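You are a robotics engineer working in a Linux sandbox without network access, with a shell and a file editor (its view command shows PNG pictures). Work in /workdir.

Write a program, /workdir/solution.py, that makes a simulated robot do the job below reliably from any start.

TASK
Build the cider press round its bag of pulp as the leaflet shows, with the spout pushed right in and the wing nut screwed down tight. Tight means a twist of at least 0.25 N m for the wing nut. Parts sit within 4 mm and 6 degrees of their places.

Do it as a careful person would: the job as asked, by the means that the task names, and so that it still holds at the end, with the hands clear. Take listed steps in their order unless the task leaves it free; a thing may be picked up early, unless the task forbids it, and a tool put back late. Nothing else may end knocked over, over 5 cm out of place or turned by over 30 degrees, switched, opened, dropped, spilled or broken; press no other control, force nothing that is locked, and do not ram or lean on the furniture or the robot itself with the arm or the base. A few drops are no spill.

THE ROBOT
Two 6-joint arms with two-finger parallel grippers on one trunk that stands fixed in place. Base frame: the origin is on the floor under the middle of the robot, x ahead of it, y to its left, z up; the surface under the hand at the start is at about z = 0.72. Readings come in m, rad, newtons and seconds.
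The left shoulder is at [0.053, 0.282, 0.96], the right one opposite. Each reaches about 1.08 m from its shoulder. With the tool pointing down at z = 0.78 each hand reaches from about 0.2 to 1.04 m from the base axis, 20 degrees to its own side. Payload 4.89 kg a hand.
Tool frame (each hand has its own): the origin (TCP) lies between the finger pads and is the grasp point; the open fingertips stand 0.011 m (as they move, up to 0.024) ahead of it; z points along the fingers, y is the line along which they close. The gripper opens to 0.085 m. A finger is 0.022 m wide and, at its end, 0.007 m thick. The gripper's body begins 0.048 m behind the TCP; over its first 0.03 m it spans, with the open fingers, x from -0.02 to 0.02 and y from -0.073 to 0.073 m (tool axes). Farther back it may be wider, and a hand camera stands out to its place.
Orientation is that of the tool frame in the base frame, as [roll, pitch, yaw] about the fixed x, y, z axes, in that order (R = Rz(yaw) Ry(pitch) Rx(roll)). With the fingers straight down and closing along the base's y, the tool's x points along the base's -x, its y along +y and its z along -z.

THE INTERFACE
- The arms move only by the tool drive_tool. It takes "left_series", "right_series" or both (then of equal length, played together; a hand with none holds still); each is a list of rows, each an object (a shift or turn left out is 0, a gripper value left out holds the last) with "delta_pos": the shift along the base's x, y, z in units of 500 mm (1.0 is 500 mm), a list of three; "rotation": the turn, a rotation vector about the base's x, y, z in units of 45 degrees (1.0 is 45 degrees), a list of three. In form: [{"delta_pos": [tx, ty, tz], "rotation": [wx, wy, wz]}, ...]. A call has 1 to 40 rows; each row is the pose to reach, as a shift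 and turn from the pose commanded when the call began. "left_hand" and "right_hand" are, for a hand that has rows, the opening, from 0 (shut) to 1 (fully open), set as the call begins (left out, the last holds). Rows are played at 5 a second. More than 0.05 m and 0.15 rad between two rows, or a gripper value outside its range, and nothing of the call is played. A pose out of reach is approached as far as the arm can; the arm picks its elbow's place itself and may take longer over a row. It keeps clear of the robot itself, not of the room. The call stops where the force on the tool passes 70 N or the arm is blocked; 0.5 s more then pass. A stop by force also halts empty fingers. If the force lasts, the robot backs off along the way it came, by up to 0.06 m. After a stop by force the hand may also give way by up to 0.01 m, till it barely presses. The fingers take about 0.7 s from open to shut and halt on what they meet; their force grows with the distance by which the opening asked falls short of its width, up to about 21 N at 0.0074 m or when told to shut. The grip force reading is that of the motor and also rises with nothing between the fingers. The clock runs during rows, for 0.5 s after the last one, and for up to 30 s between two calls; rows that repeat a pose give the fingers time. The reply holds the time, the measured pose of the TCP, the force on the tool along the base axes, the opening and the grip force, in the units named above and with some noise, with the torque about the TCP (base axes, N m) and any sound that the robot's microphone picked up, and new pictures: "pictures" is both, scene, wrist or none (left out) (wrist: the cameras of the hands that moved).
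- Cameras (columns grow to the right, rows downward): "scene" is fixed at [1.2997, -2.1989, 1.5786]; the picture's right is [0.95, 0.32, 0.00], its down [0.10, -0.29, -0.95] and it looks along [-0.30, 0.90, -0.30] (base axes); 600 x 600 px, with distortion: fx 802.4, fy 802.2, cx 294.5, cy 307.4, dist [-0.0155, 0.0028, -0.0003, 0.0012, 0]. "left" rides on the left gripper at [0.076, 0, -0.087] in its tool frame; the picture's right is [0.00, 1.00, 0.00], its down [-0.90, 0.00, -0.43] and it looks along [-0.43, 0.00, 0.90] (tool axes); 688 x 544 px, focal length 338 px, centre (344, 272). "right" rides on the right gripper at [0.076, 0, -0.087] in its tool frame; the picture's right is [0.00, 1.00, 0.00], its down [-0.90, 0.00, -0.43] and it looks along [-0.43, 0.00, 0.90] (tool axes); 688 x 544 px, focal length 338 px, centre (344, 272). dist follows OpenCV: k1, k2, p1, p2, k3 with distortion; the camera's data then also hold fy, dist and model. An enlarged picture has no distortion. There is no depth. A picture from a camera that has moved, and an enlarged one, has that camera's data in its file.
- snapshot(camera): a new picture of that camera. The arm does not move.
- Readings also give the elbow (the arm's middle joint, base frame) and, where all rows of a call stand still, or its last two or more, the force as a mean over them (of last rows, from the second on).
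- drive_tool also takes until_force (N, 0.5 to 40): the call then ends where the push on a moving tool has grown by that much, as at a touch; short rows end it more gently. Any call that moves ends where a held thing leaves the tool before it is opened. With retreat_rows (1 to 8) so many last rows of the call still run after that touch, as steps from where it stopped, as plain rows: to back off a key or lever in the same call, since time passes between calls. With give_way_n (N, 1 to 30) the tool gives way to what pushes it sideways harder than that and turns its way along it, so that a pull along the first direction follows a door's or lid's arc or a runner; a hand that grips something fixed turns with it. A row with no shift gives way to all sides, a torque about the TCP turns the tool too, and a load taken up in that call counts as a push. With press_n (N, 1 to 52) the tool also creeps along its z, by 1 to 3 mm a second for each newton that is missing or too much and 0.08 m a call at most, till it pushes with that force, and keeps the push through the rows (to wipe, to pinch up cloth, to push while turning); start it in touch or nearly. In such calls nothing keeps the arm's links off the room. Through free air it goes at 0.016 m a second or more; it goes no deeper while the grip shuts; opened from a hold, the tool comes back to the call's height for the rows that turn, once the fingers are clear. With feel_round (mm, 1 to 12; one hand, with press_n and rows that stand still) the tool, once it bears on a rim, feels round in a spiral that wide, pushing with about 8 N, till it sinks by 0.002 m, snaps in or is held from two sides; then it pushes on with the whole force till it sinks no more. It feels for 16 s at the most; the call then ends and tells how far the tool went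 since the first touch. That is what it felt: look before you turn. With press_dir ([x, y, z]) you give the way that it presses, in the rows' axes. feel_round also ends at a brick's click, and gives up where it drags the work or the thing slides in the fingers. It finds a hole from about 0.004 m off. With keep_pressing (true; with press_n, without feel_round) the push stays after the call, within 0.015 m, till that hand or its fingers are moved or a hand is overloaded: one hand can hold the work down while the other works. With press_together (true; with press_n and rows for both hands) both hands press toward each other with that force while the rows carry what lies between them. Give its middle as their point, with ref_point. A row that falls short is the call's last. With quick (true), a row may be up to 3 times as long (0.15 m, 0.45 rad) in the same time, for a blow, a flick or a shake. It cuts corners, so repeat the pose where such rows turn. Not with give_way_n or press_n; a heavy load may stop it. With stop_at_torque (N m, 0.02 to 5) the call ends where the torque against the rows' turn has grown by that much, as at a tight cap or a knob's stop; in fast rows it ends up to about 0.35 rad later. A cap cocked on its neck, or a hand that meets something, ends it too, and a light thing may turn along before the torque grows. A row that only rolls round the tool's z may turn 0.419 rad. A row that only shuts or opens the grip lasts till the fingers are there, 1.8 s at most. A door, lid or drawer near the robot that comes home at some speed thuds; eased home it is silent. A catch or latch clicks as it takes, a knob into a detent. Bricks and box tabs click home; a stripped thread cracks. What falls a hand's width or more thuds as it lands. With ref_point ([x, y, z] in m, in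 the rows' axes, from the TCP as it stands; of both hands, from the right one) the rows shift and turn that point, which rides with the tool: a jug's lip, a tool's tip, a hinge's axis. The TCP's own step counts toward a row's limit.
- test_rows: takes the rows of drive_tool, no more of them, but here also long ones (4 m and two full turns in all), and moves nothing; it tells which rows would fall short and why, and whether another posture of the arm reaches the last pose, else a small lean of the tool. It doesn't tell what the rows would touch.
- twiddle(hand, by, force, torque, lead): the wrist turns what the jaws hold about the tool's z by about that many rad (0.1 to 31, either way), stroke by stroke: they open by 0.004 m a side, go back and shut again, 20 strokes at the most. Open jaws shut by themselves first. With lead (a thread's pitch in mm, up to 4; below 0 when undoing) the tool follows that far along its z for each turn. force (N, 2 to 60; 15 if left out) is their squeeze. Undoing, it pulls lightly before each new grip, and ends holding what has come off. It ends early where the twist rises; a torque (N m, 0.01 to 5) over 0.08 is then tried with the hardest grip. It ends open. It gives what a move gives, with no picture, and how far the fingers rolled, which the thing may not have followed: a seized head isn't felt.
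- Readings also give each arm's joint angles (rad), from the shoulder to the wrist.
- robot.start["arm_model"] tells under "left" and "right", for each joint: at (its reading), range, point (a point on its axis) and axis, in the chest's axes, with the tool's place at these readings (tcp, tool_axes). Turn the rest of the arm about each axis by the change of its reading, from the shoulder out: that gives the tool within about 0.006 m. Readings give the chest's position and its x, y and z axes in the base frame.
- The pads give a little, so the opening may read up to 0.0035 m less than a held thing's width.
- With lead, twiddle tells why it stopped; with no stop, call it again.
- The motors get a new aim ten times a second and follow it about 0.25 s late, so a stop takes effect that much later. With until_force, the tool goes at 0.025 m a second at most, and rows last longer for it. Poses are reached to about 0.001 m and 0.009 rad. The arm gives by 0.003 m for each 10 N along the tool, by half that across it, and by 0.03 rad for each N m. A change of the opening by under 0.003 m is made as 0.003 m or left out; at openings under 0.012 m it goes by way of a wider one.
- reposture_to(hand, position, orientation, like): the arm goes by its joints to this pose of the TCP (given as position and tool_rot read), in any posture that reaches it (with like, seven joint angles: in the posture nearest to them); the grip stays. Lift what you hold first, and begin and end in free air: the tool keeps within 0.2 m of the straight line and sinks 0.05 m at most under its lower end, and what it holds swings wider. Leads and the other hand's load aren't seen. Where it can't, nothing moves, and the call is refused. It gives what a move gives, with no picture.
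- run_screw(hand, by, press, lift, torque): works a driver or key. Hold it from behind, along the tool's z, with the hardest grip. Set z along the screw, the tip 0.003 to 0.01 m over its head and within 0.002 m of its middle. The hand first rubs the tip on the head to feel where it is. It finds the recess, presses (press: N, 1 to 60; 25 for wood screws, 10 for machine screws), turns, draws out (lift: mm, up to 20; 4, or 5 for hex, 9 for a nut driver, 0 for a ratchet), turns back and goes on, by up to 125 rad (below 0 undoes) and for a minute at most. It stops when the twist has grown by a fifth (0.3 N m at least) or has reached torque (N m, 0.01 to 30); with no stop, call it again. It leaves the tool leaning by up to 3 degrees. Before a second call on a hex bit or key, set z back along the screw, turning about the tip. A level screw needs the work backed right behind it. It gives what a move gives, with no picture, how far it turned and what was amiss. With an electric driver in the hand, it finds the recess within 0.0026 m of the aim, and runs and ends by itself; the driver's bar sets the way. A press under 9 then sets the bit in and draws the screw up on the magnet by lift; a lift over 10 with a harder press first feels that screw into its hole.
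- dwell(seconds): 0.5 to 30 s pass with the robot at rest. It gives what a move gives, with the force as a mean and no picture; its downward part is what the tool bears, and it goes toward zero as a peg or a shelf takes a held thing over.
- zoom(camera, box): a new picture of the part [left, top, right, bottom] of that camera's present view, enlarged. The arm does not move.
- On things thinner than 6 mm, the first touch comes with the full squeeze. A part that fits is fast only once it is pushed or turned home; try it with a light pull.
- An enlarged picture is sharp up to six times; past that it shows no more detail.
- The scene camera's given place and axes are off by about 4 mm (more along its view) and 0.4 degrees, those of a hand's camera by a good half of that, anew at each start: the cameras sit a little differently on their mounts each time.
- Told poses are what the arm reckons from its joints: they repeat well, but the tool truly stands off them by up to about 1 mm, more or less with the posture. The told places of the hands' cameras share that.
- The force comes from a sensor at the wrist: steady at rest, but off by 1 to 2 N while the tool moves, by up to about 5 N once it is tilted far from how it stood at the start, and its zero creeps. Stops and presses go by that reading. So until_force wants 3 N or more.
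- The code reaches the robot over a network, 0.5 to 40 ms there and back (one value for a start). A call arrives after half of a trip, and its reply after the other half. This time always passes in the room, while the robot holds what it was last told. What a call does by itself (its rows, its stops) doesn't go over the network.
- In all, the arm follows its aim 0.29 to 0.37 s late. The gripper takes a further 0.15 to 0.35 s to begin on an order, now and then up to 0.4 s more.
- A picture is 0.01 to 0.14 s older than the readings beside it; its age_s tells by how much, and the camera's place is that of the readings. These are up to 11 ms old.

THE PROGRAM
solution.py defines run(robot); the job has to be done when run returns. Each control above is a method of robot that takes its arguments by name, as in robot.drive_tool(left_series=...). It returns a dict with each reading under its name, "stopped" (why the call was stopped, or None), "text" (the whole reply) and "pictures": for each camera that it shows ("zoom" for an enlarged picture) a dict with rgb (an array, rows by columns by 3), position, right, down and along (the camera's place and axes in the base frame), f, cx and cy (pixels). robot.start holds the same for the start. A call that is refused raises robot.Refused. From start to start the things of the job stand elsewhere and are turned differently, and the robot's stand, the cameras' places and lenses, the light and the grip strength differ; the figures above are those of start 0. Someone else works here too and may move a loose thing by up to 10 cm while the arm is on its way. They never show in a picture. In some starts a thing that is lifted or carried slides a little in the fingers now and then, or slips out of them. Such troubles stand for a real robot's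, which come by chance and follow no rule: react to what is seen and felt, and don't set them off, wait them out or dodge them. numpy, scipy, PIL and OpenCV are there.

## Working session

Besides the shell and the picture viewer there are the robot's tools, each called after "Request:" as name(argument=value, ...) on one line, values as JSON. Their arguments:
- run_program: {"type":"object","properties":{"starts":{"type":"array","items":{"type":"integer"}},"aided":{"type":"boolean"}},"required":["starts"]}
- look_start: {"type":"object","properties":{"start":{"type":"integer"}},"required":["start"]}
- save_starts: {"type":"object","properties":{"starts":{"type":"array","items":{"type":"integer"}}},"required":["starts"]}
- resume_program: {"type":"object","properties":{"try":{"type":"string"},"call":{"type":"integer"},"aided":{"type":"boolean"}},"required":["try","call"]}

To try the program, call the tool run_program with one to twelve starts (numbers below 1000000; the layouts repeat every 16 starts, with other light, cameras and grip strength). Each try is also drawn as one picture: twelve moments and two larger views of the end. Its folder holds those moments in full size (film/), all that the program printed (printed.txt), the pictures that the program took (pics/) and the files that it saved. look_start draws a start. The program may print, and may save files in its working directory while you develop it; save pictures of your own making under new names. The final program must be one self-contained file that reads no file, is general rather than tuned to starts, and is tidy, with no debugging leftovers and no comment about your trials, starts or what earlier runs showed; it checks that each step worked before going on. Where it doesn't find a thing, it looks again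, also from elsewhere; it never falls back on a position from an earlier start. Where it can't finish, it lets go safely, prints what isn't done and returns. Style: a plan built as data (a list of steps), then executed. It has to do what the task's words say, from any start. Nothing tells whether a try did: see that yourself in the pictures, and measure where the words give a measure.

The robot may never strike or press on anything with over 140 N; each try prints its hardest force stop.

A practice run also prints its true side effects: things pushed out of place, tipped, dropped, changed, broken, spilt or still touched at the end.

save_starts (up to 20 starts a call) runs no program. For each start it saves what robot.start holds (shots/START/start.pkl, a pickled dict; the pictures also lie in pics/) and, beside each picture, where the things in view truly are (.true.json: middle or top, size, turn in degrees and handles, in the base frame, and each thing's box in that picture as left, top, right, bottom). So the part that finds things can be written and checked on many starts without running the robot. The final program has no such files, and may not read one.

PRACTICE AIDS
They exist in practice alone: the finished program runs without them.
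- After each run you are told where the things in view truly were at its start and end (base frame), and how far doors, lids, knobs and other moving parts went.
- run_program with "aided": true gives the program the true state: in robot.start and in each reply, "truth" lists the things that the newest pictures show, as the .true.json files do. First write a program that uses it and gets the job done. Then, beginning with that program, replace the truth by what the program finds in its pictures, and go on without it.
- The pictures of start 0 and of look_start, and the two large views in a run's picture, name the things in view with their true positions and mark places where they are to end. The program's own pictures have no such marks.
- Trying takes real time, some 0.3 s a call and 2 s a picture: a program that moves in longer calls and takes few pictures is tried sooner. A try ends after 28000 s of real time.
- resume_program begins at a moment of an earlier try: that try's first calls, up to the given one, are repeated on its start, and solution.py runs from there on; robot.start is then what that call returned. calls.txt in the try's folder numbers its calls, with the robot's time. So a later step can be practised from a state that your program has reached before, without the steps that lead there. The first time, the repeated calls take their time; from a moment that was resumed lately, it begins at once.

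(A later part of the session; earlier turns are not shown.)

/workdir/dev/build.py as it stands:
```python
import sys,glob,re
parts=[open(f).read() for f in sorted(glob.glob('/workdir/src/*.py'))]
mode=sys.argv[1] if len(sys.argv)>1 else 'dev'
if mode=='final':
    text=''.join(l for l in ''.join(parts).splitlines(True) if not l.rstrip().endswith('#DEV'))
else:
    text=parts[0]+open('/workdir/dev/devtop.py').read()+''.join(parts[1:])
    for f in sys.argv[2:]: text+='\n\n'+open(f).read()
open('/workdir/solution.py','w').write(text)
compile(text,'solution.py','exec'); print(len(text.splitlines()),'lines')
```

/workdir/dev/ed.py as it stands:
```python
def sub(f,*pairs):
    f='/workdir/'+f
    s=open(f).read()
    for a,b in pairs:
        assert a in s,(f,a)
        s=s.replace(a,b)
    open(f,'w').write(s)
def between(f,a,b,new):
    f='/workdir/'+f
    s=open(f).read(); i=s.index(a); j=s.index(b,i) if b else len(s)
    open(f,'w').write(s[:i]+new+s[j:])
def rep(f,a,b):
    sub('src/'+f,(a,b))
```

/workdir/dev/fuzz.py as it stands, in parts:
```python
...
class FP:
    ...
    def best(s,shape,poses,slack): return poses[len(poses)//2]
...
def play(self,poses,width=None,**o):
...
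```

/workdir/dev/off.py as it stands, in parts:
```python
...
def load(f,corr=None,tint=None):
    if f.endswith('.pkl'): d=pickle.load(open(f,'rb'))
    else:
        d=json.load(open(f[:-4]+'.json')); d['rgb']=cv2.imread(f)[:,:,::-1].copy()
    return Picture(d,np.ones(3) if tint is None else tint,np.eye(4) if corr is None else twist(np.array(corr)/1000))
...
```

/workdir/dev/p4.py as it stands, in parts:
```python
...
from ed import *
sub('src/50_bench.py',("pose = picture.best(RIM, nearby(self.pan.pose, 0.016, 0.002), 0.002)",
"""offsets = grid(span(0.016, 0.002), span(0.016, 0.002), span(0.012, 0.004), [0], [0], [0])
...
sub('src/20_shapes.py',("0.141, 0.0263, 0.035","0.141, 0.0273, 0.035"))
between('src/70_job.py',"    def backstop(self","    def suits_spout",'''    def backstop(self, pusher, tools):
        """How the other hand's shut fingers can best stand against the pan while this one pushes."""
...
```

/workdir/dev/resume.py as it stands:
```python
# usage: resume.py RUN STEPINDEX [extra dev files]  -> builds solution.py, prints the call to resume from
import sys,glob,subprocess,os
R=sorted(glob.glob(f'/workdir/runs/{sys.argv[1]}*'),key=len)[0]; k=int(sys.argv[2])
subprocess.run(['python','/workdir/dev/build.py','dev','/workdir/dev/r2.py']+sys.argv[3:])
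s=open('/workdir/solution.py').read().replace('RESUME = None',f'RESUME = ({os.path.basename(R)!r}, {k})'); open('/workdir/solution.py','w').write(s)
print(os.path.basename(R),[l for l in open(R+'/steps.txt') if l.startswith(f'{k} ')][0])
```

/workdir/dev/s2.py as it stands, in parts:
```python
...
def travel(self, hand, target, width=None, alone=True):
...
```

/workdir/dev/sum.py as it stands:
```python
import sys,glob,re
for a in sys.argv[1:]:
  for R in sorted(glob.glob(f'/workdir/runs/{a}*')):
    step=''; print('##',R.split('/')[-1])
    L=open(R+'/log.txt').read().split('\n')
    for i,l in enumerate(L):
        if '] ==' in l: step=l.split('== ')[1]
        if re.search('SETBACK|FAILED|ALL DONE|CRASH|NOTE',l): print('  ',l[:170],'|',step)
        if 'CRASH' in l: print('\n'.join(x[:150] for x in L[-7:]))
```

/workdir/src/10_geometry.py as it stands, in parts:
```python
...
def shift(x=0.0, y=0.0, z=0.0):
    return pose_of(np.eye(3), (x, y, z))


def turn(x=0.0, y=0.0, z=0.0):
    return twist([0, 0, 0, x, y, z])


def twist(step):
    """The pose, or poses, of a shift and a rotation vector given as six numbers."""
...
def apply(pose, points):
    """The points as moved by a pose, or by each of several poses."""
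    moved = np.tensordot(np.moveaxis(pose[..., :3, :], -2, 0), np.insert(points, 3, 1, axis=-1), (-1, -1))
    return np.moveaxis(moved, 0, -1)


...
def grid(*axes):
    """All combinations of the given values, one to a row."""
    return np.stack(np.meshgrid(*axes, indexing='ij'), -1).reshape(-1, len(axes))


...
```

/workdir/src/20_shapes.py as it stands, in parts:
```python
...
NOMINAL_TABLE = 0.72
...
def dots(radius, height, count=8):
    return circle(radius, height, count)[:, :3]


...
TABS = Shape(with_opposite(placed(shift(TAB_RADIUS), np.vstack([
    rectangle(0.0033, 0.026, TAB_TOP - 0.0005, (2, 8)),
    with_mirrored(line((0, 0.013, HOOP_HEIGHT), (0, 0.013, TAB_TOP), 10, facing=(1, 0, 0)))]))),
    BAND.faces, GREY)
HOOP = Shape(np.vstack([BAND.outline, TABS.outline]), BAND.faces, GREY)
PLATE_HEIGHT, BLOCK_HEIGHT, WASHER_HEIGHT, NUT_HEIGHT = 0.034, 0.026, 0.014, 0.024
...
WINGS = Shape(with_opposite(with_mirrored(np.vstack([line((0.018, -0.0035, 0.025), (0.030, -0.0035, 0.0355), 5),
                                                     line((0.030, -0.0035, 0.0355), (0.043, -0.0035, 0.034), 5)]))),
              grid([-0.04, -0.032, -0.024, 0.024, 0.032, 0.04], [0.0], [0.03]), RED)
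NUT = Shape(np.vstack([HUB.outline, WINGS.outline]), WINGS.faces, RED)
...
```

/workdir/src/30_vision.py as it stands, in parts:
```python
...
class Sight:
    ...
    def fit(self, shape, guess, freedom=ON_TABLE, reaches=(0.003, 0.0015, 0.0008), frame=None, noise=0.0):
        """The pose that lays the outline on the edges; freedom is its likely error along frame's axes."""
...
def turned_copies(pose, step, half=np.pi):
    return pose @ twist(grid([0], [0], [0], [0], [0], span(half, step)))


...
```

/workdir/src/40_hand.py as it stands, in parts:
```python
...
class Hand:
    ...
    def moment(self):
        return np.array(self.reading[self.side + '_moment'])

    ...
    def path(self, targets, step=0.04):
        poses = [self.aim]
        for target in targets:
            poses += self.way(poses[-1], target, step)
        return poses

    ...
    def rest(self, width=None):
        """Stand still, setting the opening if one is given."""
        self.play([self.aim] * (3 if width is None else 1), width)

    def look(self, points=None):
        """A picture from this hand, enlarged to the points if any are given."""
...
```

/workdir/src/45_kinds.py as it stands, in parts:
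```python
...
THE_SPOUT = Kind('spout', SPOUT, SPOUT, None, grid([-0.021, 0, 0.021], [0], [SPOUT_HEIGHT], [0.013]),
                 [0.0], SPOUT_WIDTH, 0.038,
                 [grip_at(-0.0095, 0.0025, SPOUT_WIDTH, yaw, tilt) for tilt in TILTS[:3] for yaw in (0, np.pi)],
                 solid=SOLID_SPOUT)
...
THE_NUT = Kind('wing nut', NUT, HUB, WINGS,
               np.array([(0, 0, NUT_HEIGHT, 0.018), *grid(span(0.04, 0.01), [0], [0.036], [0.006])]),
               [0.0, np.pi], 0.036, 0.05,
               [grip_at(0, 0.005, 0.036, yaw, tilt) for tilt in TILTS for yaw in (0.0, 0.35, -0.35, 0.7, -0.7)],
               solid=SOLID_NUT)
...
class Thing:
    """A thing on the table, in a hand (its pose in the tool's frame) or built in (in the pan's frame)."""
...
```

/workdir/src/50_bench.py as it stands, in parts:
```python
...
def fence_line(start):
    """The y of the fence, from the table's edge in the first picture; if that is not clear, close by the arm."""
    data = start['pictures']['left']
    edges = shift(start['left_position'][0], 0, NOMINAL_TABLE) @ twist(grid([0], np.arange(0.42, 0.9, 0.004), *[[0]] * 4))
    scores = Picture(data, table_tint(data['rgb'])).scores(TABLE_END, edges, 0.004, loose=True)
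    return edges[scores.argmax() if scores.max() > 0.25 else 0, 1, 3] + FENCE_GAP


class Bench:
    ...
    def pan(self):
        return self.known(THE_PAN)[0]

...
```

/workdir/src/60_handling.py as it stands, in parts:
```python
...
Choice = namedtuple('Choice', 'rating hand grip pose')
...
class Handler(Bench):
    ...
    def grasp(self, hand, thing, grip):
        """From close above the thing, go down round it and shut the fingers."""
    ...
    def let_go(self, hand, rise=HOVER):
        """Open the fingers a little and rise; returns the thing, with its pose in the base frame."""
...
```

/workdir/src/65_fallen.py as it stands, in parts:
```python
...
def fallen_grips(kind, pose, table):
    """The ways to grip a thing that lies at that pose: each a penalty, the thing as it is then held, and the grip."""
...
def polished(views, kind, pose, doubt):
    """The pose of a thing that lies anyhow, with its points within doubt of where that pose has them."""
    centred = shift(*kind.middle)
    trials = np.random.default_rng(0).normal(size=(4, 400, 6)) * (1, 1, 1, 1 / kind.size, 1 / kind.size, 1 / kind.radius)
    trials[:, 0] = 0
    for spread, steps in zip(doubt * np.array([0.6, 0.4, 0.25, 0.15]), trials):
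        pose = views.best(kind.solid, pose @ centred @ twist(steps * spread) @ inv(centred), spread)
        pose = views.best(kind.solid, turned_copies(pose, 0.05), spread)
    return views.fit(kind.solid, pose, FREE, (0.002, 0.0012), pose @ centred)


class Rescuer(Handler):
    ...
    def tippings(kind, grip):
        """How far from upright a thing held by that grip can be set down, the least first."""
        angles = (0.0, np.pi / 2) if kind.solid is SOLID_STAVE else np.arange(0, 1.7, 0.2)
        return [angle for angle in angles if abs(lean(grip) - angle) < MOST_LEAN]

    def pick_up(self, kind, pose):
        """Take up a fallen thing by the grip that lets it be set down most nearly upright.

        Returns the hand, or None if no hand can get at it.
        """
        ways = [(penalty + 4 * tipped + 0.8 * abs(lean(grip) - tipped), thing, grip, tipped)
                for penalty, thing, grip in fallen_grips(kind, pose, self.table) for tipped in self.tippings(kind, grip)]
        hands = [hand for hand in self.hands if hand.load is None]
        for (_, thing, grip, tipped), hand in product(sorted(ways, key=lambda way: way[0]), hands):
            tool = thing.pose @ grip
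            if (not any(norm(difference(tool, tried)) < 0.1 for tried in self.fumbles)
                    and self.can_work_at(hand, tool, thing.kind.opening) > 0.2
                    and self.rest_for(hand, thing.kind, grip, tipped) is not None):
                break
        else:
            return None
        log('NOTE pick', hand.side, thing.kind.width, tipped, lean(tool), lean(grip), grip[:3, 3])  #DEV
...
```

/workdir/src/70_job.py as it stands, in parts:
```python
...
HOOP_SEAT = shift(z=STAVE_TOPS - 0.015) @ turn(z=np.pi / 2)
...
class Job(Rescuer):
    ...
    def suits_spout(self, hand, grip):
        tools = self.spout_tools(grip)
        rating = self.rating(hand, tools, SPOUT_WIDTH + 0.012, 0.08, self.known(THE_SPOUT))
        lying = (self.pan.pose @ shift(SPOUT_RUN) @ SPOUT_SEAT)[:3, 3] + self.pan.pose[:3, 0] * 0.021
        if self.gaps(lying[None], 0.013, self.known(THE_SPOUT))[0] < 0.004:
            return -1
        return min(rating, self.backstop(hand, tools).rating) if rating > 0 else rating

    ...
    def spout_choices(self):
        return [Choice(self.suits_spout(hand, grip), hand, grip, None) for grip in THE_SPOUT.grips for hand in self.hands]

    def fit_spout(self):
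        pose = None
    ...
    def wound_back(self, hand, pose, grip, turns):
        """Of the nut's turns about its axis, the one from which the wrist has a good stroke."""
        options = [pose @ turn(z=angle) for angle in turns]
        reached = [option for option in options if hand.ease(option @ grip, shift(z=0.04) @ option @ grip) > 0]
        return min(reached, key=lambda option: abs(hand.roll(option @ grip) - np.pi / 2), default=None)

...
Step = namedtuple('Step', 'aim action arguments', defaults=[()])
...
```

```bash
cd /workdir && python - <<'E'
import sys; sys.path.insert(0,'dev')
from ed import *
rep('50_bench.py',"""    edges = shift(start['left_position'][0], 0, NOMINAL_TABLE) @ twist(grid([0], np.arange(0.42, 0.9, 0.004), *[[0]] * 4))
""","""    edges = np.array([shift(start['left_position'][0], y, NOMINAL_TABLE) for y in np.arange(0.42, 0.9, 0.004)])
""")
rep('65_fallen.py',"""    trials = np.random.default_rng(0).normal(size=(4, 400, 6)) * (1, 1, 1, 1 / kind.size, 1 / kind.size, 1 / kind.radius)
""","""    trials = np.random.default_rng(0).normal(size=(4, 400, 6)) / (1, 1, 1, kind.size, kind.size, kind.radius)
""")
rep('65_fallen.py',"""                for penalty, thing, grip in fallen_grips(kind, pose, self.table) for tipped in self.tippings(kind, grip)]
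""","""                for penalty, thing, grip in fallen_grips(kind, pose, self.table)
                for tipped in self.tippings(kind, grip)]
""")
rep('70_job.py',"""        return [Choice(self.suits_spout(hand, grip), hand, grip, None) for grip in THE_SPOUT.grips for hand in self.hands]
""","""        return [Choice(self.suits_spout(hand, grip), hand, grip, None)
                for grip in THE_SPOUT.grips for hand in self.hands]
""")
E
for r in 029_start45 029_start52 029_start58 030_start41; do echo $r; grep -E "stroke|fine" runs/$r/log.txt | tail -6 | cut -c1-150; done; cat runs/029*/trace.txt runs/030*/trace.txt | grep -o "\['.*'\]$" | sed 's/[0-9.]\+/N/g' | cut -c1-120 | sort | uniq -c | sort -rn | head
```

```text
029_start45
[469] stroke [-0.1, -0.0, 225.5, -0.4, 5.2, -1609.6] [-5.7, 1.2, 5.5] [-0.13, -0.02, 0.07] 0.036 None
[479] stroke [-0.4, -0.5, 224.8, -2.7, -2.0, -1585.6] [-1.1, 3.1, 3.5] [-0.02, -0.18, 0.07] 0.036 None
[488] stroke [0.7, -0.2, 223.9, -1.9, 1.7, 355.6] [0.5, -0.2, 1.2] [0.06, 0.08, -0.29] 0.0349 stopped in row 23 (right hand): the torque grew by the a
[489] fine [0.7, -0.1, 223.9, -1.9, 1.7, 346.6] [0.58, 0.08, 0.92] [-0.05, 0.06, 0.24] 0.0349
[490] fine [0.8, -0.1, 223.9, -1.9, 1.7, 320.6] [0.42, 0.22, 1.0] [0.08, 0.05, 0.33] 0.0349
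[491] fine [0.9, -0.2, 223.9, -1.9, 1.8, 289.6] [0.37, 0.35, 1.09] [0.04, 0.07, 0.43] 0.0349
029_start52
[510] fine [0.1, 0.1, 224.4, 0.4, 0.0, 163.6] [-0.2, 1.4, 0.6] [-0.23, -0.02, 0.16] 0.0355
[511] fine [0.1, 0.1, 224.4, 0.6, 0.0, 130.6] [-0.42, 1.14, 0.36] [-0.23, -0.1, 0.13] 0.0352
[512] fine [0.1, 0.1, 224.4, 0.4, 0.0, 104.6] [-0.57, 1.14, 0.61] [-0.26, -0.11, 0.07] 0.0352
[513] fine [0.1, 0.0, 224.4, 0.6, 0.0, 72.6] [-0.61, 1.22, 0.65] [-0.37, -0.14, 0.02] 0.0347
[514] fine [0.2, -0.1, 224.4, -1.6, -0.0, 48.6] [-0.52, 1.26, 0.19] [-0.22, -0.02, 0.24] 0.0347
[515] fine [0.3, 0.0, 224.1, -1.6, -0.0, 22.6] [-0.41, 1.18, 0.38] [-0.06, 0.03, 0.39] 0.0347
029_start58
[522] stroke [0.4, -0.8, 223.9, 3.1, -0.8, -2315.0] [1.0, -4.1, 2.6] [0.02, -0.19, 0.07] 0.036 None
[531] stroke [0.4, -0.8, 224.3, -4.8, -3.7, 638.2] [-0.8, -0.2, 0.4] [0.0, -0.1, -0.23] 0.036 stopped in row 5 (left hand): the torque grew by the amo
[532] fine [0.4, -0.9, 224.3, -3.5, -1.1, 624.2] [-0.21, -0.51, -0.29] [0.14, -0.03, 0.28] 0.036
[533] fine [0.4, -0.9, 224.3, -3.5, -1.1, 598.2] [-0.43, -0.89, -0.35] [0.25, 0.15, 0.27] 0.036
[534] fine [0.5, -0.9, 224.2, -1.5, -0.5, 570.2] [-0.59, -0.83, -0.46] [0.22, 0.08, 0.34] 0.036
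[535] fine [0.5, -0.7, 224.2, -1.6, -0.4, 537.2] [-0.17, -0.34, -0.73] [0.12, 0.1, 0.39] 0.036
030_start41
[593] fine [1.5, -0.0, 224.3, -0.3, 0.6, -2188.8] [-0.09, 0.38, 0.1] [-0.15, -0.11, 0.18] 0.0355
[594] fine [1.5, -0.1, 224.3, 0.3, -0.7, -2220.8] [0.08, -0.1, 0.07] [-0.17, -0.19, 0.08] 0.0355
[595] fine [1.6, 0.0, 224.3, 0.9, -1.8, -2254.8] [-2.68, 2.3, 0.32] [-0.1, -0.18, 0.01] 0.0352
[596] fine [1.7, 0.1, 224.3, 1.9, -4.1, -2287.8] [-2.41, 2.93, 0.88] [-0.09, -0.13, 0.07] 0.0352
[597] fine [1.9, 0.3, 224.3, 2.8, -6.5, -2311.8] [-2.79, 2.98, 0.64] [-0.11, -0.15, 0.2] 0.0349
[598] fine [2.2, 0.6, 224.2, 5.6, -6.7, -2336.8] [-3.23, 2.86, 0.64] [0.2, 0.15, 0.41] 0.0349
      1 ['heard: thud']
```

```bash
cd /workdir && cat > dev/s3.py <<'E'
def probe(self):
    nut, grip = self.built[-1], THE_NUT.grips[0]
    hand = min(self.hands, key=lambda hand: norm(hand.aim[:2, 3] - self.pan.pose[:2, 3]))
    pose = self.wound_back(hand, self.pan.pose @ nut.pose, grip, THE_NUT.turns)
    view = shift(z=0.04) @ pose @ grip
    def see(pose):
        self.travel(hand, view, 0.05); hand.aim = view; hand.rest()
        picture = hand.look(apply(pose, dots(0.045, NUT_HEIGHT)))
        seen = picture.fit(NUT, picture.best(WINGS, turned_copies(pose, 0.01, 0.8), 0.001), [0.002, 0.002, 0.002, 1e-4, 1e-4, 0.1])
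        whole = hand.look(apply(self.pan.pose @ HOOP_SEAT, dots(0.1, 0.03)))
        tabs = whole.fit(HOOP, whole.best(TABS, turned_copies(self.pan.pose @ HOOP_SEAT, 0.005, 0.2), 0.001))
        log('NOTE seen nut', six(seen, self.pan.pose), 'hoop', six(tabs, self.pan.pose)[5], 'M0', hand.moment)
        return seen
    pose = see(pose)
    for limit in (0.15, 0.22, 0.28, 0.34, 0.42, 0.52, 0.65):
        self.grasp(hand, Thing(THE_NUT, pose), grip); seq = []
        for k in range(40):
            hand.play([hand.aim @ hand.load.pose @ turn(z=-0.012) @ inv(hand.load.pose)] * 3); seq.append(float(hand.moment[2]))
            if seq[-1] > limit: break
        log('NOTE twist', limit, len(seq), seq[-9:], hand.width)
        self.let_go(hand, 0.04)
        pose = see(pose)
PLAN = PLAN[:27] + [Step('probe', probe)]
E
tail -2 runs/029_start52/steps.txt; python dev/resume.py 029_start52 27 dev/s3.py
```

```text
26 386 screw the wing nut down tight
27 517 take the hands clear
2322 lines
029_start52 27 517 take the hands clear
```

Request:
resume_program(try="029_start52", call=517)

```text
start 52: the program ran to its end; ended at 1358 s after 167 calls; force stops 0; side effects: none; picture: runs/035_start52/film.png
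truly, at the start (base frame, m): press pan middle [0.501, -0.172, 0.84], turned 107.0 degrees; oak stave middle [0.537, -0.591, 0.79], turned 167.0 degrees; oak stave middle [0.549, -0.534, 0.79], turned 167.0 degrees; oak stave middle [0.562, -0.477, 0.79], turned 167.0 degrees; oak stave middle [0.575, -0.421, 0.79], turned 167.0 degrees; oak stave middle [0.488, -0.55, 0.79], turned 167.0 degrees; oak stave middle [0.501, -0.493, 0.79], turned 167.0 degrees; oak stave middle [0.514, -0.437, 0.79], turned 167.0 degrees; oak stave middle [0.449, 0.059, 0.79], turned 158.0 degrees; oak stave middle [0.471, 0.113, 0.79], turned 158.0 degrees; oak stave middle [0.492, 0.167, 0.79], turned 158.0 degrees; oak stave middle [0.514, 0.221, 0.79], turned 158.0 degrees; oak stave middle [0.408, 0.107, 0.79], turned 158.0 degrees; oak stave middle [0.43, 0.161, 0.79], turned 158.0 degrees; oak stave middle [0.451, 0.215, 0.79], turned 158.0 degrees; basket hoop middle [0.749, -0.586, 0.741], turned -36.0 degrees
truly, at the end (base frame, m): press pan middle [0.494, -0.175, 0.84], turned 106.0 degrees; oak stave middle [0.532, -0.235, 0.834], turned -48.0 degrees; oak stave middle [0.469, -0.253, 0.834], turned -100.0 degrees; oak stave middle [0.503, -0.251, 0.834], turned -74.0 degrees; oak stave middle [0.551, -0.208, 0.834], turned 158.0 degrees; oak stave middle [0.439, -0.24, 0.834], turned -125.0 degrees; oak stave middle [0.416, -0.215, 0.834], turned -151.0 degrees; oak stave middle [0.407, -0.183, 0.834], turned -177.0 degrees; oak stave middle [0.547, -0.142, 0.834], turned 29.0 degrees; oak stave middle [0.494, -0.105, 0.834], turned 80.0 degrees; oak stave middle [0.431, -0.123, 0.834], turned -48.0 degrees; oak stave middle [0.461, -0.107, 0.834], turned 106.0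 degrees; oak stave middle [0.525, -0.118, 0.834], turned 55.0 degrees; oak stave middle [0.557, -0.174, 0.834], turned -177.0 degrees; oak stave middle [0.413, -0.15, 0.834], turned -22.0 degrees; basket hoop middle [0.482, -0.178, 0.903], turned -74.0 degrees
ALL DONE
```

```bash
cd /workdir && python dev/sum.py 035 | cut -c1-170; grep -o "heard[^]]*" runs/035*/trace.txt | head -3
```

```text
## 035_start52
   [521] NOTE seen nut [0.1, -0.5, 224.7, -0.0, 0.0, 470.0] hoop 1595.3 M0 [-0.24, -0.04, 0.04] | probe 183
   [529] NOTE twist 0.15 5 [0.07, 0.1, 0.05, 0.09, 0.17] 0.0347 | probe 183
   [535] NOTE seen nut [-0.0, -0.2, 224.8, -0.0, -0.0, 471.5] hoop 1605.9 M0 [-0.24, -0.06, 0.06] | probe 183
   [539] NOTE twist 0.22 1 [0.33] 0.036 | probe 183
   [545] NOTE seen nut [0.3, -0.2, 224.7, 0.0, -0.0, 471.0] hoop 1609.1 M0 [-0.22, -0.03, 0.06] | probe 183
   [549] NOTE twist 0.28 1 [0.31] 0.036 | probe 183
   [555] NOTE seen nut [0.2, -0.2, 224.4, 0.0, -0.0, 472.4] hoop 1590.7 M0 [-0.23, -0.1, 0.05] | probe 183
   [560] NOTE twist 0.34 2 [0.31, 0.39] 0.036 | probe 183
   [566] NOTE seen nut [0.2, -0.2, 224.5, 0.0, -0.0, 471.4] hoop 1590.9 M0 [-0.27, -0.06, 0.06] | probe 183
   [594] NOTE twist 0.42 25 [0.1, 0.08, 0.1, 0.06, 0.1, 0.19, 0.29, 0.39, 0.51] 0.0347 | probe 183
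   [600] NOTE seen nut [0.3, -0.3, 224.8, 0.0, -0.0, 471.1] hoop 1609.8 M0 [-0.28, -0.06, 0.04] | probe 183
   [629] NOTE twist 0.52 26 [0.12, 0.11, 0.09, 0.1, 0.18, 0.27, 0.38, 0.47, 0.58] 0.0347 | probe 183
   [635] NOTE seen nut [0.1, -0.5, 224.5, 0.0, -0.0, 471.3] hoop 1608.2 M0 [-0.27, -0.06, 0.07] | probe 183
   [678] NOTE twist 0.65 40 [0.5, 0.52, 0.51, 0.5, 0.49, 0.48, 0.46, 0.45, 0.44] 0.036 | probe 183
   [684] NOTE seen nut [0.2, -0.2, 224.9, 0.0, -0.0, 470.7] hoop 1630.8 M0 [-0.25, -0.05, 0.06] | probe 183
   [684] ALL DONE | probe 183
```

```bash
cd /workdir && ls dev && wc -l src/*.py && cat dev/build.py && cat dev/r2.py && cat dev/fz.sh
```

```text
a1.py
a2.py
a3.py
a4.py
bak
base0.py
build.py
c1.py
c2.py
c3.py
c4.py
c5.py
c6.py
c7.py
d1.py
d1a.py
d2.py
d3.py
devtop.py
e1.py
e2.py
e3.py
e4.py
e5.py
ed.py
f1.py
f2.py
f3.py
fuzz.py
fuzz2.py
fz.sh
g1.py
g2.py
g3.py
gl.py
h1.py
h2.py
h3.py
k1.py
l1.py
l2.py
lay.py
leaf.pkl
lw.py
meas.py
mg.py
mont.py
o1.py
o2.py
o3.py
off.py
offjob.py
p1.py
p2.py
p3.py
p4.py
p5.py
pan0.pkl
pos.pkl
prof.pkl
q1.py
r1.py
r2.py
resume.py
s1.py
s1a.py
s2.py
s2a.py
s3.py
show.py
st.py
starts
sum.py
t1.py
t2.py
t3.py
t4.py
t5.py
v1.pkl
v1.py
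v1_0.pkl
v1_1.pkl
v1b.py
v2.py
v3.py
v4.py
x1.py
x2.py
x3.py
    90 src/10_geometry.py
   197 src/20_shapes.py
   236 src/30_vision.py
   217 src/40_hand.py
   174 src/45_kinds.py
   290 src/50_bench.py
   193 src/60_handling.py
   406 src/65_fallen.py
   404 src/70_job.py
  2207 total
import sys,glob,re
parts=[open(f).read() for f in sorted(glob.glob('/workdir/src/*.py'))]
mode=sys.argv[1] if len(sys.argv)>1 else 'dev'
if mode=='final':
    text=''.join(l for l in ''.join(parts).splitlines(True) if not l.rstrip().endswith('#DEV'))
else:
    text=parts[0]+open('/workdir/dev/devtop.py').read()+''.join(parts[1:])
    for f in sys.argv[2:]: text+='\n\n'+open(f).read()
open('/workdir/solution.py','w').write(text)
compile(text,'solution.py','exec'); print(len(text.splitlines()),'lines')
import resource
RESUME = None
def save_state(job, index):
    def th(t): return None if t is None else (t.kind.name, t.pose)
    d = dict(index=index, call=CALLS[0], table=job.table, ground=job.ground, things=[th(t) for t in job.things], built=[th(t) for t in job.built],
             hands=[{k: (th(v) if k == 'load' else v) for k, v in h.__dict__.items() if k not in ('robot', 'reading')} for h in job.hands],
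             rest={k: v for k, v in job.__dict__.items() if k not in ('robot', 'hands', 'things', 'built', 'table', 'ground', 'fallen')})
    pickle.dump(d, open('states.pkl', 'ab'))
    print(index, CALLS[0], PLAN[index].aim if index < len(PLAN) else 'end', file=open('steps.txt', 'a'))
def load_state(robot, run, index):
    f = open(f'/workdir/runs/{run}/states.pkl', 'rb')
    while True:
        d = pickle.load(f)
        if d['index'] == index: break
    s = int(run.split('start')[1]); now = robot.start
    robot.__dict__['start'] = pickle.load(open(f'/workdir/dev/starts/{s}.pkl', 'rb'))
    job = Job(robot); kinds = {k.name: k for k in globals().values() if isinstance(k, Kind)}
    def th(t): return None if t is None else Thing(kinds[t[0]], t[1])
    job.table, job.ground, job.things, job.built = d['table'], d['ground'], [th(t) for t in d['things']], [th(t) for t in d['built']]
    job.__dict__.update(d['rest']); job.old = 'last_seen' not in d['rest']
    for h, v in zip(job.hands, d['hands']):
        h.__dict__.update(v); h.load = th(v['load']); h.reading = now
    CALLS[0] = d['call']
    return job
def begin(robot):
    robot = Counted(robot)
    if RESUME:
        job = load_state(robot, *RESUME)
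        return job, RESUME[1] + (job.old and RESUME[1] > 5)
    os.makedirs('/workdir/dev/starts', exist_ok=True)
    pickle.dump(dict(robot.start), open('/workdir/dev/starts/%s.pkl' % os.getcwd().split('start')[-1], 'wb'))
    return Job(robot), 0
def run(robot):
    import traceback
    job, first = begin(robot)
    try:
        for index, step in list(enumerate(PLAN))[first:]:
            save_state(job, index); log('==', step.aim, resource.getrusage(0).ru_maxrss // 1000)
            if not succeeds(job, step):
                log('FAILED', step.aim); print('FAILED', step.aim)
                succeeds(job, Step('let go safely', Job.withdraw))
                return
        log('ALL DONE'); print('ALL DONE')
    except Exception:
        log('CRASH', traceback.format_exc()); print('CRASH')
#!/bin/bash
# usage: fz.sh SEEDS [KIND]
export OMP_NUM_THREADS=1
(python /workdir/dev/fuzz.py "range(0,16,2)" "$1" $2 > /tmp/f0.txt 2>&1 &  python /workdir/dev/fuzz.py "range(1,16,2)" "$1" $2 > /tmp/f1.txt 2>&1; wait); cat /tmp/f0.txt /tmp/f1.txt | grep -v "ok gap 0.0[6-9].*\[\] \|ok gap 0.1.*\[\] " | cut -c1-200;  cat /tmp/f0.txt /tmp/f1.txt | wc -l
```

```bash
cd /workdir && time bash dev/fz.sh "[0]" 2>&1 | tail -25 | cut -c1-200
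```

```text
2 0 None None ok gap 0.111 [['NOTE room', 1.0158884331802807, 'left', [0.0, 0.0, 0.0, 0.0, 0.0, 150.0]]] 16s
4 0 None None ok gap 0.076 [['brace', -0.2, 0.89]] 14s
5 0 None None ok gap 0.089 [['relay', 'spout']] 15s
7 0 None None ok gap 0.075 [['relay', 'spout']] 21s
15 0 None None ok gap 0.083 [['NOTE room', 0.9676958797651597, 'right', [0.0, 0.0, 0.0, 0.0, 0.0, -150.0]], ['relay', 'wing nut']] 14s
16
real	1m42.499s
user	3m7.121s
sys	0m0.529s
```

```bash
cd /workdir && python dev/build.py dev dev/r2.py && cat src/10_geometry.py src/20_shapes.py
```

```text
2297 lines
"""Build the cider press round its bag of pulp, in the order of the leaflet.

Parts are found by fitting their outlines to pictures from the hand cameras. Each part is measured
again in the fingers, set in place under a force guard and checked before the next step begins.
Poses are 4 x 4 matrices and lengths are in metres. A part's frame has its origin under its middle.
"""
from collections import namedtuple
from contextlib import suppress
from copy import copy
from dataclasses import dataclass, replace
from itertools import islice, product
from typing import Optional, Sequence

import cv2
import numpy as np
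from numpy.linalg import inv, norm
from scipy.ndimage import median_filter
from scipy.optimize import least_squares, linear_sum_assignment
from scipy.spatial.distance import cdist
from scipy.spatial.transform import Rotation


class Setback(Exception):
    """A step went wrong in a way that another attempt may put right."""


# ---------------------------------------------------------------------------------------------
# Poses
# ---------------------------------------------------------------------------------------------

def pose_of(rotation, position):
    pose = np.eye(4)
    pose[:3, :3], pose[:3, 3] = rotation, position
    return pose


def shift(x=0.0, y=0.0, z=0.0):
    return pose_of(np.eye(3), (x, y, z))


def turn(x=0.0, y=0.0, z=0.0):
    return twist([0, 0, 0, x, y, z])


def twist(step):
    """The pose, or poses, of a shift and a rotation vector given as six numbers."""
    step = np.asarray(step, float)
    poses = np.zeros(step.shape[:-1] + (4, 4))
    poses[..., :3, :3] = Rotation.from_rotvec(step[..., 3:]).as_matrix()
    poses[..., :3, 3], poses[..., 3, 3] = step[..., :3], 1
    return poses


def difference(target, origin):
    """The shift and the rotation vector, along the base axes, that lead from origin to target."""
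    rotation = Rotation.from_matrix(target[:3, :3] @ origin[:3, :3].T)
    return np.concatenate([target[:3, 3] - origin[:3, 3], rotation.as_rotvec()])


def displaced(origin, step):
    return pose_of(twist(step)[:3, :3] @ origin[:3, :3], origin[:3, 3] + step[:3])


def apply(pose, points):
    """The points as moved by a pose, or by each of several poses."""
    moved = np.tensordot(np.moveaxis(pose[..., :3, :], -2, 0), np.insert(points, 3, 1, axis=-1), (-1, -1))
    return np.moveaxis(moved, 0, -1)


def heading(pose):
    return np.arctan2(pose[1, 0], pose[0, 0])


def wrapped(angle):
    return (angle + np.pi) % (2 * np.pi) - np.pi


def grid(*axes):
    """All combinations of the given values, one to a row."""
    return np.stack(np.meshgrid(*axes, indexing='ij'), -1).reshape(-1, len(axes))


def span(half, step):
    count = int(round(half / step))
    return np.arange(-count, count + 1) * step


DOWN = np.diag([-1.0, 1.0, -1.0, 1.0])


# ---------------------------------------------------------------------------------------------
# The parts
# ---------------------------------------------------------------------------------------------

NOMINAL_TABLE = 0.72
RIM_RADIUS, RIM_HEIGHT = 0.115, 0.070
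SPINDLE_HEIGHT, BAG_HEIGHT = 0.241, 0.150
POCKET_COUNT, POCKET_RADIUS, POCKET_FLOOR = 14, 0.075, 0.050
SOCKET_MOUTH, SOCKET_DEPTH, SOCKET_WIDTH = 0.141, 0.0273, 0.035
STAVE_THICKNESS, STAVE_WIDTH, STAVE_LENGTH = 0.010, 0.027, 0.128
SPOUT_LENGTH, SPOUT_WIDTH, SPOUT_HEIGHT = 0.066, 0.024, 0.0138
SPOUT_FLOOR = 0.0514
HOOP_HEIGHT, TAB_RADIUS, TAB_TOP = 0.019, 0.0815, 0.043
RACK_HEIGHT, RACK_FLOOR = 0.0275, 0.006
RACK_SLOTS = ([(0.028, y) for y in (-0.087, -0.029, 0.029, 0.087)]
              + [(-0.028, y) for y in (-0.058, 0.0, 0.058)])

# Hue from, hue to (degrees), least and most saturation, with the table taken as grey.
GREEN = (115, 195, 0.08, 1.0)
RED = (-25, 10, 0.30, 1.0)
COPPER = (4, 52, 0.22, 1.0)
BROWN = (10, 35, 0.20, 1.0)
WOOD = (20, 66, 0.10, 1.0)
OAK = (15, 66, 0.17, 1.0)
BRASS = (36, 100, 0.10, 1.0)
GREY = (-60, 300, 0.0, 0.3)
GLARING_COPPER = (4, 70, 0.1, 1.0)
STEEL = (-60, 300, 0.0, 0.35)

# An outline has a row for each point on an edge: its place, the direction onto the face that the
# edge bounds, the edge's own direction, and 1 where that face is the brighter side (0: either).
# Faces are points that have the part's colour, and points around a loose part do not.
# A solid shape has the edges of all its faces, of which a camera sees some.
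Shape = namedtuple('Shape', 'outline faces colour around solid', defaults=[None, False])


def circle(radius, height, count, hole=False, start=0.0, end=2 * np.pi):
    angles = np.linspace(start, end, count, endpoint=False)
    out = np.c_[np.cos(angles), np.sin(angles), np.zeros(count)]
    inward = out if hole else -out
    return np.c_[out * radius + (0, 0, height), inward, np.cross(inward, (0, 0, 1)), np.full(count, float(hole))]


def line(start, end, count, bright=0, facing=(0, 0, 1)):
    """An edge with its face on the left, as seen from the side that the face looks to."""
    start, end = np.array(start, float), np.array(end, float)
    along = (end - start) / norm(end - start)
    points = start + np.linspace(0.12, 0.88, count)[:, None] * (end - start)
    return np.c_[points, np.tile([*np.cross(facing, along), *along, bright], (count, 1))]


def rectangle(size_x, size_y, height, counts, hole=False, bright=0):
    corners = [(x * size_x / 2, y * size_y / 2, height) for x, y in ((-1, -1), (1, -1), (1, 1), (-1, 1))]
    sides = [(corners[k], corners[(k + 1) % 4]) for k in range(4)]
    return np.vstack([line(*(side[::-1] if hole else side), counts[k % 2], bright or hole)
                      for k, side in enumerate(sides)])


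def placed(pose, outline):
    rotation = pose[:3, :3].T
    return np.c_[apply(pose, outline[:, :3]), outline[:, 3:6] @ rotation, outline[:, 6:9] @ rotation,
                 outline[:, 9]]


def with_opposite(outline):
    return np.vstack([outline, placed(turn(z=np.pi), outline)])


def with_mirrored(outline):
    return np.vstack([outline, outline * (1, -1, 1, 1, -1, 1, -1, 1, -1, 1)])


def dots(radius, height, count=8):
    return circle(radius, height, count)[:, :3]


def face(corners):
    """The outline of a flat face whose corners run anticlockwise as seen from outside."""
    ends = np.roll(corners, -1, 0)
    normal = np.cross(corners, ends).sum(0)
    return np.vstack([line(start, end, 2 + int(norm(end - start) / 0.012), facing=normal / norm(normal))
                      for start, end in zip(corners, ends)])


def slab(profile, width):
    """The outlines of all faces of a body of that width, whose profile (x, z) runs anticlockwise."""
    front, back = (np.insert(profile, 1, y, axis=1) for y in (-width / 2, width / 2))
    sides = [face(np.array([front[k - 1], back[k - 1], back[k], front[k]])) for k in range(len(profile))]
    return np.vstack([face(front), face(back[::-1]), *sides])


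def drum(radius, hole, low, high):
    """The outlines of the two ends and the outside of a ring."""
    count = 16 + int(radius / 0.003)
    rim = circle(radius, (high - low) / 2, count)
    outside = np.c_[rim[:, :3], np.tile((0, 0, -1), (count, 1)), -rim[:, 6:9], rim[:, 9]]
    half = np.vstack([rim, outside, circle(hole, (high - low) / 2, count // 2, hole=True)])
    return placed(shift(z=(low + high) / 2), np.vstack([half, placed(turn(x=np.pi), half)]))


def pocket(number):
    """Where a stave stands in the pan; pockets count anticlockwise from the socket."""
    return turn(z=(number + 0.5) * 2 * np.pi / POCKET_COUNT) @ shift(POCKET_RADIUS, 0, POCKET_FLOOR)


def ring_shape(radius, hole, height, colour):
    return Shape(np.vstack([circle(radius, height, 48), circle(hole, height, 32, hole=True)]),
                 dots((radius + hole) / 2, height), colour, dots(radius + 0.014, height / 2, 12))


RIM = Shape(np.vstack([circle(0.1149, RIM_HEIGHT, 60, start=0.2, end=6.1), circle(0.1107, RIM_HEIGHT, 60, True)]),
            dots(0.105, RIM_HEIGHT - 0.008, 12), GREEN)
SOCKET = Shape(np.vstack([with_mirrored(line((0.116, -0.0175, RIM_HEIGHT), (0.14, -0.0175, RIM_HEIGHT), 10)),
                          line((0.14, -0.0175, RIM_HEIGHT), (0.14, 0.0175, RIM_HEIGHT), 10)]),
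               grid([0.122, 0.134], [-0.011, 0.011], [RIM_HEIGHT]), GREEN)
POCKETS = np.vstack([placed(pocket(k), rectangle(0.013, 0.030, RIM_HEIGHT - POCKET_FLOOR, (3, 4), hole=True))
                     for k in range(POCKET_COUNT)])
PAN = RIM._replace(outline=np.vstack([RIM.outline, SOCKET.outline, POCKETS]))

STAVE_TOP = Shape(np.vstack([rectangle(0.007, 0.024, STAVE_LENGTH, (4, 10)),
                             rectangle(STAVE_THICKNESS, STAVE_WIDTH, STAVE_LENGTH - 0.0015, (4, 10))]),
                  grid([0.0], [-0.008, 0.0, 0.008], [STAVE_LENGTH]), WOOD)
STAVE_CORNERS = np.array([(0, -0.0135, 0.002), (0, -0.0135, STAVE_LENGTH - 0.002), (0, -0.0115, STAVE_LENGTH),
                          (0, 0.012, STAVE_LENGTH)])
HELD_STAVE = Shape(np.vstack([
    line((-0.004, -0.0135, 0.002), (0.004, -0.0135, 0.002), 12, facing=(0, -1, 0)),
    line((0.004, -0.0135, STAVE_LENGTH - 0.002), (-0.004, -0.0135, STAVE_LENGTH - 0.002), 4, facing=(0, -1, 0)),
    line((-0.0035, -0.0115, STAVE_LENGTH), (0.0035, -0.0115, STAVE_LENGTH), 8),
    line((0.0035, 0.0117, STAVE_LENGTH), (-0.0035, 0.0117, STAVE_LENGTH), 10),
    line((0.005, -0.0125, 0.0), (0.005, -0.0125, 0.1), 6, facing=(0, -1, 0)),
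    line((-0.005, -0.0125, 0.1), (-0.005, -0.0125, 0.0), 6, facing=(0, -1, 0))]),
    STAVE_TOP.faces, WOOD)
RACK = Shape(rectangle(0.096, 0.2293, RACK_HEIGHT, (14, 26)),
             grid([-0.041, 0.0, 0.041], [-0.107, -0.04, 0.04, 0.107], [RACK_HEIGHT]), WOOD,
             np.vstack([grid([-0.062, 0.062], [-0.1, 0.1], [0.02]), grid([-0.04, 0.0, 0.04], [-0.128, 0.128], [0.02])]))
SLOTS = Shape(np.vstack([placed(shift(x, y), rectangle(0.013, 0.030, RACK_HEIGHT, (3, 4), hole=True))
                         for x, y in RACK_SLOTS]), RACK.faces, WOOD)

SPOUT = Shape(np.vstack([
    with_mirrored(line((-0.017, -0.012, SPOUT_HEIGHT), (0.031, -0.012, SPOUT_HEIGHT), 16)),
    with_mirrored(line((0.031, -0.0095, SPOUT_HEIGHT), (-0.017, -0.0095, SPOUT_HEIGHT), 12)),
    with_mirrored(line((-0.017, -0.0095, SPOUT_HEIGHT), (-0.017, -0.012, SPOUT_HEIGHT), 3, bright=1)),
    with_mirrored(line((-0.033, -0.012, 0.004), (-0.017, -0.012, SPOUT_HEIGHT), 5)),
    line((-0.033, 0.0095, 0.0027), (-0.033, -0.0095, 0.0027), 8),
    line((0.033, -0.0085, 0.0025), (0.033, 0.0085, 0.0025), 8)]),
    grid([-0.028, -0.01, 0.01, 0.028], [-0.006, 0.006], [0.007]), COPPER,
    np.vstack([grid([-0.025, 0.0, 0.025], [-0.022, 0.022], [0.007]), grid([-0.043, 0.043], [-0.008, 0.008], [0.005])]))
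SPOUT_END = Shape(SPOUT.outline[SPOUT.outline[:, 0] < -0.005], SPOUT.faces[SPOUT.faces[:, 0] < 0], GLARING_COPPER)

BAND = Shape(np.vstack([circle(0.0859, HOOP_HEIGHT, 80), circle(0.0722, HOOP_HEIGHT, 80, hole=True)]),
             dots(0.079, HOOP_HEIGHT, 12), GREY)
TABS = Shape(with_opposite(placed(shift(TAB_RADIUS), np.vstack([
    rectangle(0.0033, 0.026, TAB_TOP - 0.0005, (2, 8)),
    with_mirrored(line((0, 0.013, HOOP_HEIGHT), (0, 0.013, TAB_TOP), 10, facing=(1, 0, 0)))]))),
    BAND.faces, GREY)
HOOP = Shape(np.vstack([BAND.outline, TABS.outline]), BAND.faces, GREY)

PLATE_HEIGHT, BLOCK_HEIGHT, WASHER_HEIGHT, NUT_HEIGHT = 0.034, 0.026, 0.014, 0.024
PLATE = Shape(np.vstack([circle(0.0667, 0.014, 72), ring_shape(0.0231, 0.0087, PLATE_HEIGHT, WOOD).outline]),
              dots(0.055, 0.014), WOOD, dots(0.08, 0.006, 12))
BLOCK = ring_shape(0.027, 0.0102, BLOCK_HEIGHT, BROWN)
WASHER = ring_shape(0.021, 0.0099, WASHER_HEIGHT, BRASS)
HUB = ring_shape(0.018, 0.0083, NUT_HEIGHT, RED)
WINGS = Shape(with_opposite(with_mirrored(np.vstack([line((0.018, -0.0035, 0.025), (0.030, -0.0035, 0.0355), 5),
                                                     line((0.030, -0.0035, 0.0355), (0.043, -0.0035, 0.034), 5)]))),
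              grid([-0.04, -0.032, -0.024, 0.024, 0.032, 0.04], [0.0], [0.03]), RED)
NUT = Shape(np.vstack([HUB.outline, WINGS.outline]), WINGS.faces, RED)

SOLID_STAVE = Shape(slab([(-0.0047, 0), (0.0047, 0), (0.0047, STAVE_LENGTH), (-0.0047, STAVE_LENGTH)], 0.0264),
                    grid([0], [0], np.linspace(0.008, 0.12, 6)), OAK, solid=True)
SOLID_SPOUT = Shape(np.vstack([
    with_mirrored(face(np.array([(-0.033, -0.012, 0), (0.033, -0.012, 0), (0.033, -0.012, SPOUT_HEIGHT),
                                 (-0.017, -0.012, SPOUT_HEIGHT), (-0.033, -0.012, 0.004)]))),
    placed(turn(x=np.pi), rectangle(SPOUT_LENGTH, SPOUT_WIDTH, 0.0, (7, 4))), SPOUT.outline[::2]]),
    SPOUT.faces, GLARING_COPPER, solid=True)
SOLID_HOOP = Shape(np.vstack([drum(0.0859, 0.0722, 0, HOOP_HEIGHT), with_opposite(slab(
    [(0.08, HOOP_HEIGHT), (0.083, HOOP_HEIGHT), (0.083, TAB_TOP), (0.08, TAB_TOP)], 0.026)[::2])]),
    dots(0.08, 0.014), STEEL, solid=True)
SOLID_PLATE = Shape(np.vstack([drum(0.0667, 0.0087, 0, 0.014), drum(0.0231, 0.0087, 0.014, PLATE_HEIGHT)]),
                    dots(0.05, 0.007), WOOD, solid=True)
SOLID_BLOCK = Shape(drum(0.027, 0.0102, 0, BLOCK_HEIGHT), dots(0.019, BLOCK_HEIGHT / 2), BROWN, solid=True)
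SOLID_WASHER = Shape(drum(0.021, 0.0099, 0, WASHER_HEIGHT), dots(0.016, WASHER_HEIGHT / 2), BRASS, solid=True)
SOLID_NUT = Shape(np.vstack([drum(0.018, 0.0083, 0, NUT_HEIGHT), with_opposite(slab(
    [(0.018, 0.008), (0.043, 0.02), (0.043, 0.034), (0.03, 0.0355), (0.018, 0.025)], 0.007))]),
    np.vstack([dots(0.013, NUT_HEIGHT / 2, 4), grid([-0.037, -0.026, 0.026, 0.037], [0], [0.026])]), RED, solid=True)

# The table's left edge, and how far beyond it the fence stands.
TABLE_END = Shape(line((0.1, 0, 0), (-0.2, 0, 0), 30), grid(span(0.1, 0.02), [-0.008, -0.03], [0.0]), STEEL,
                  grid(span(0.1, 0.02), [0.008, 0.03], [0.0]))
FENCE_GAP = 0.15

# The leaflet leans back; its frame has its origin in the middle of its foot.
LEAFLET_PAGE = turn(y=1.02) @ shift(-0.151)
LEAFLET = Shape(placed(LEAFLET_PAGE, rectangle(0.3, 0.431, 0.0, (30, 40), bright=1)),
                apply(LEAFLET_PAGE, grid([-0.145, 0.145], span(0.2, 0.05), [0.0])), GREY)
```

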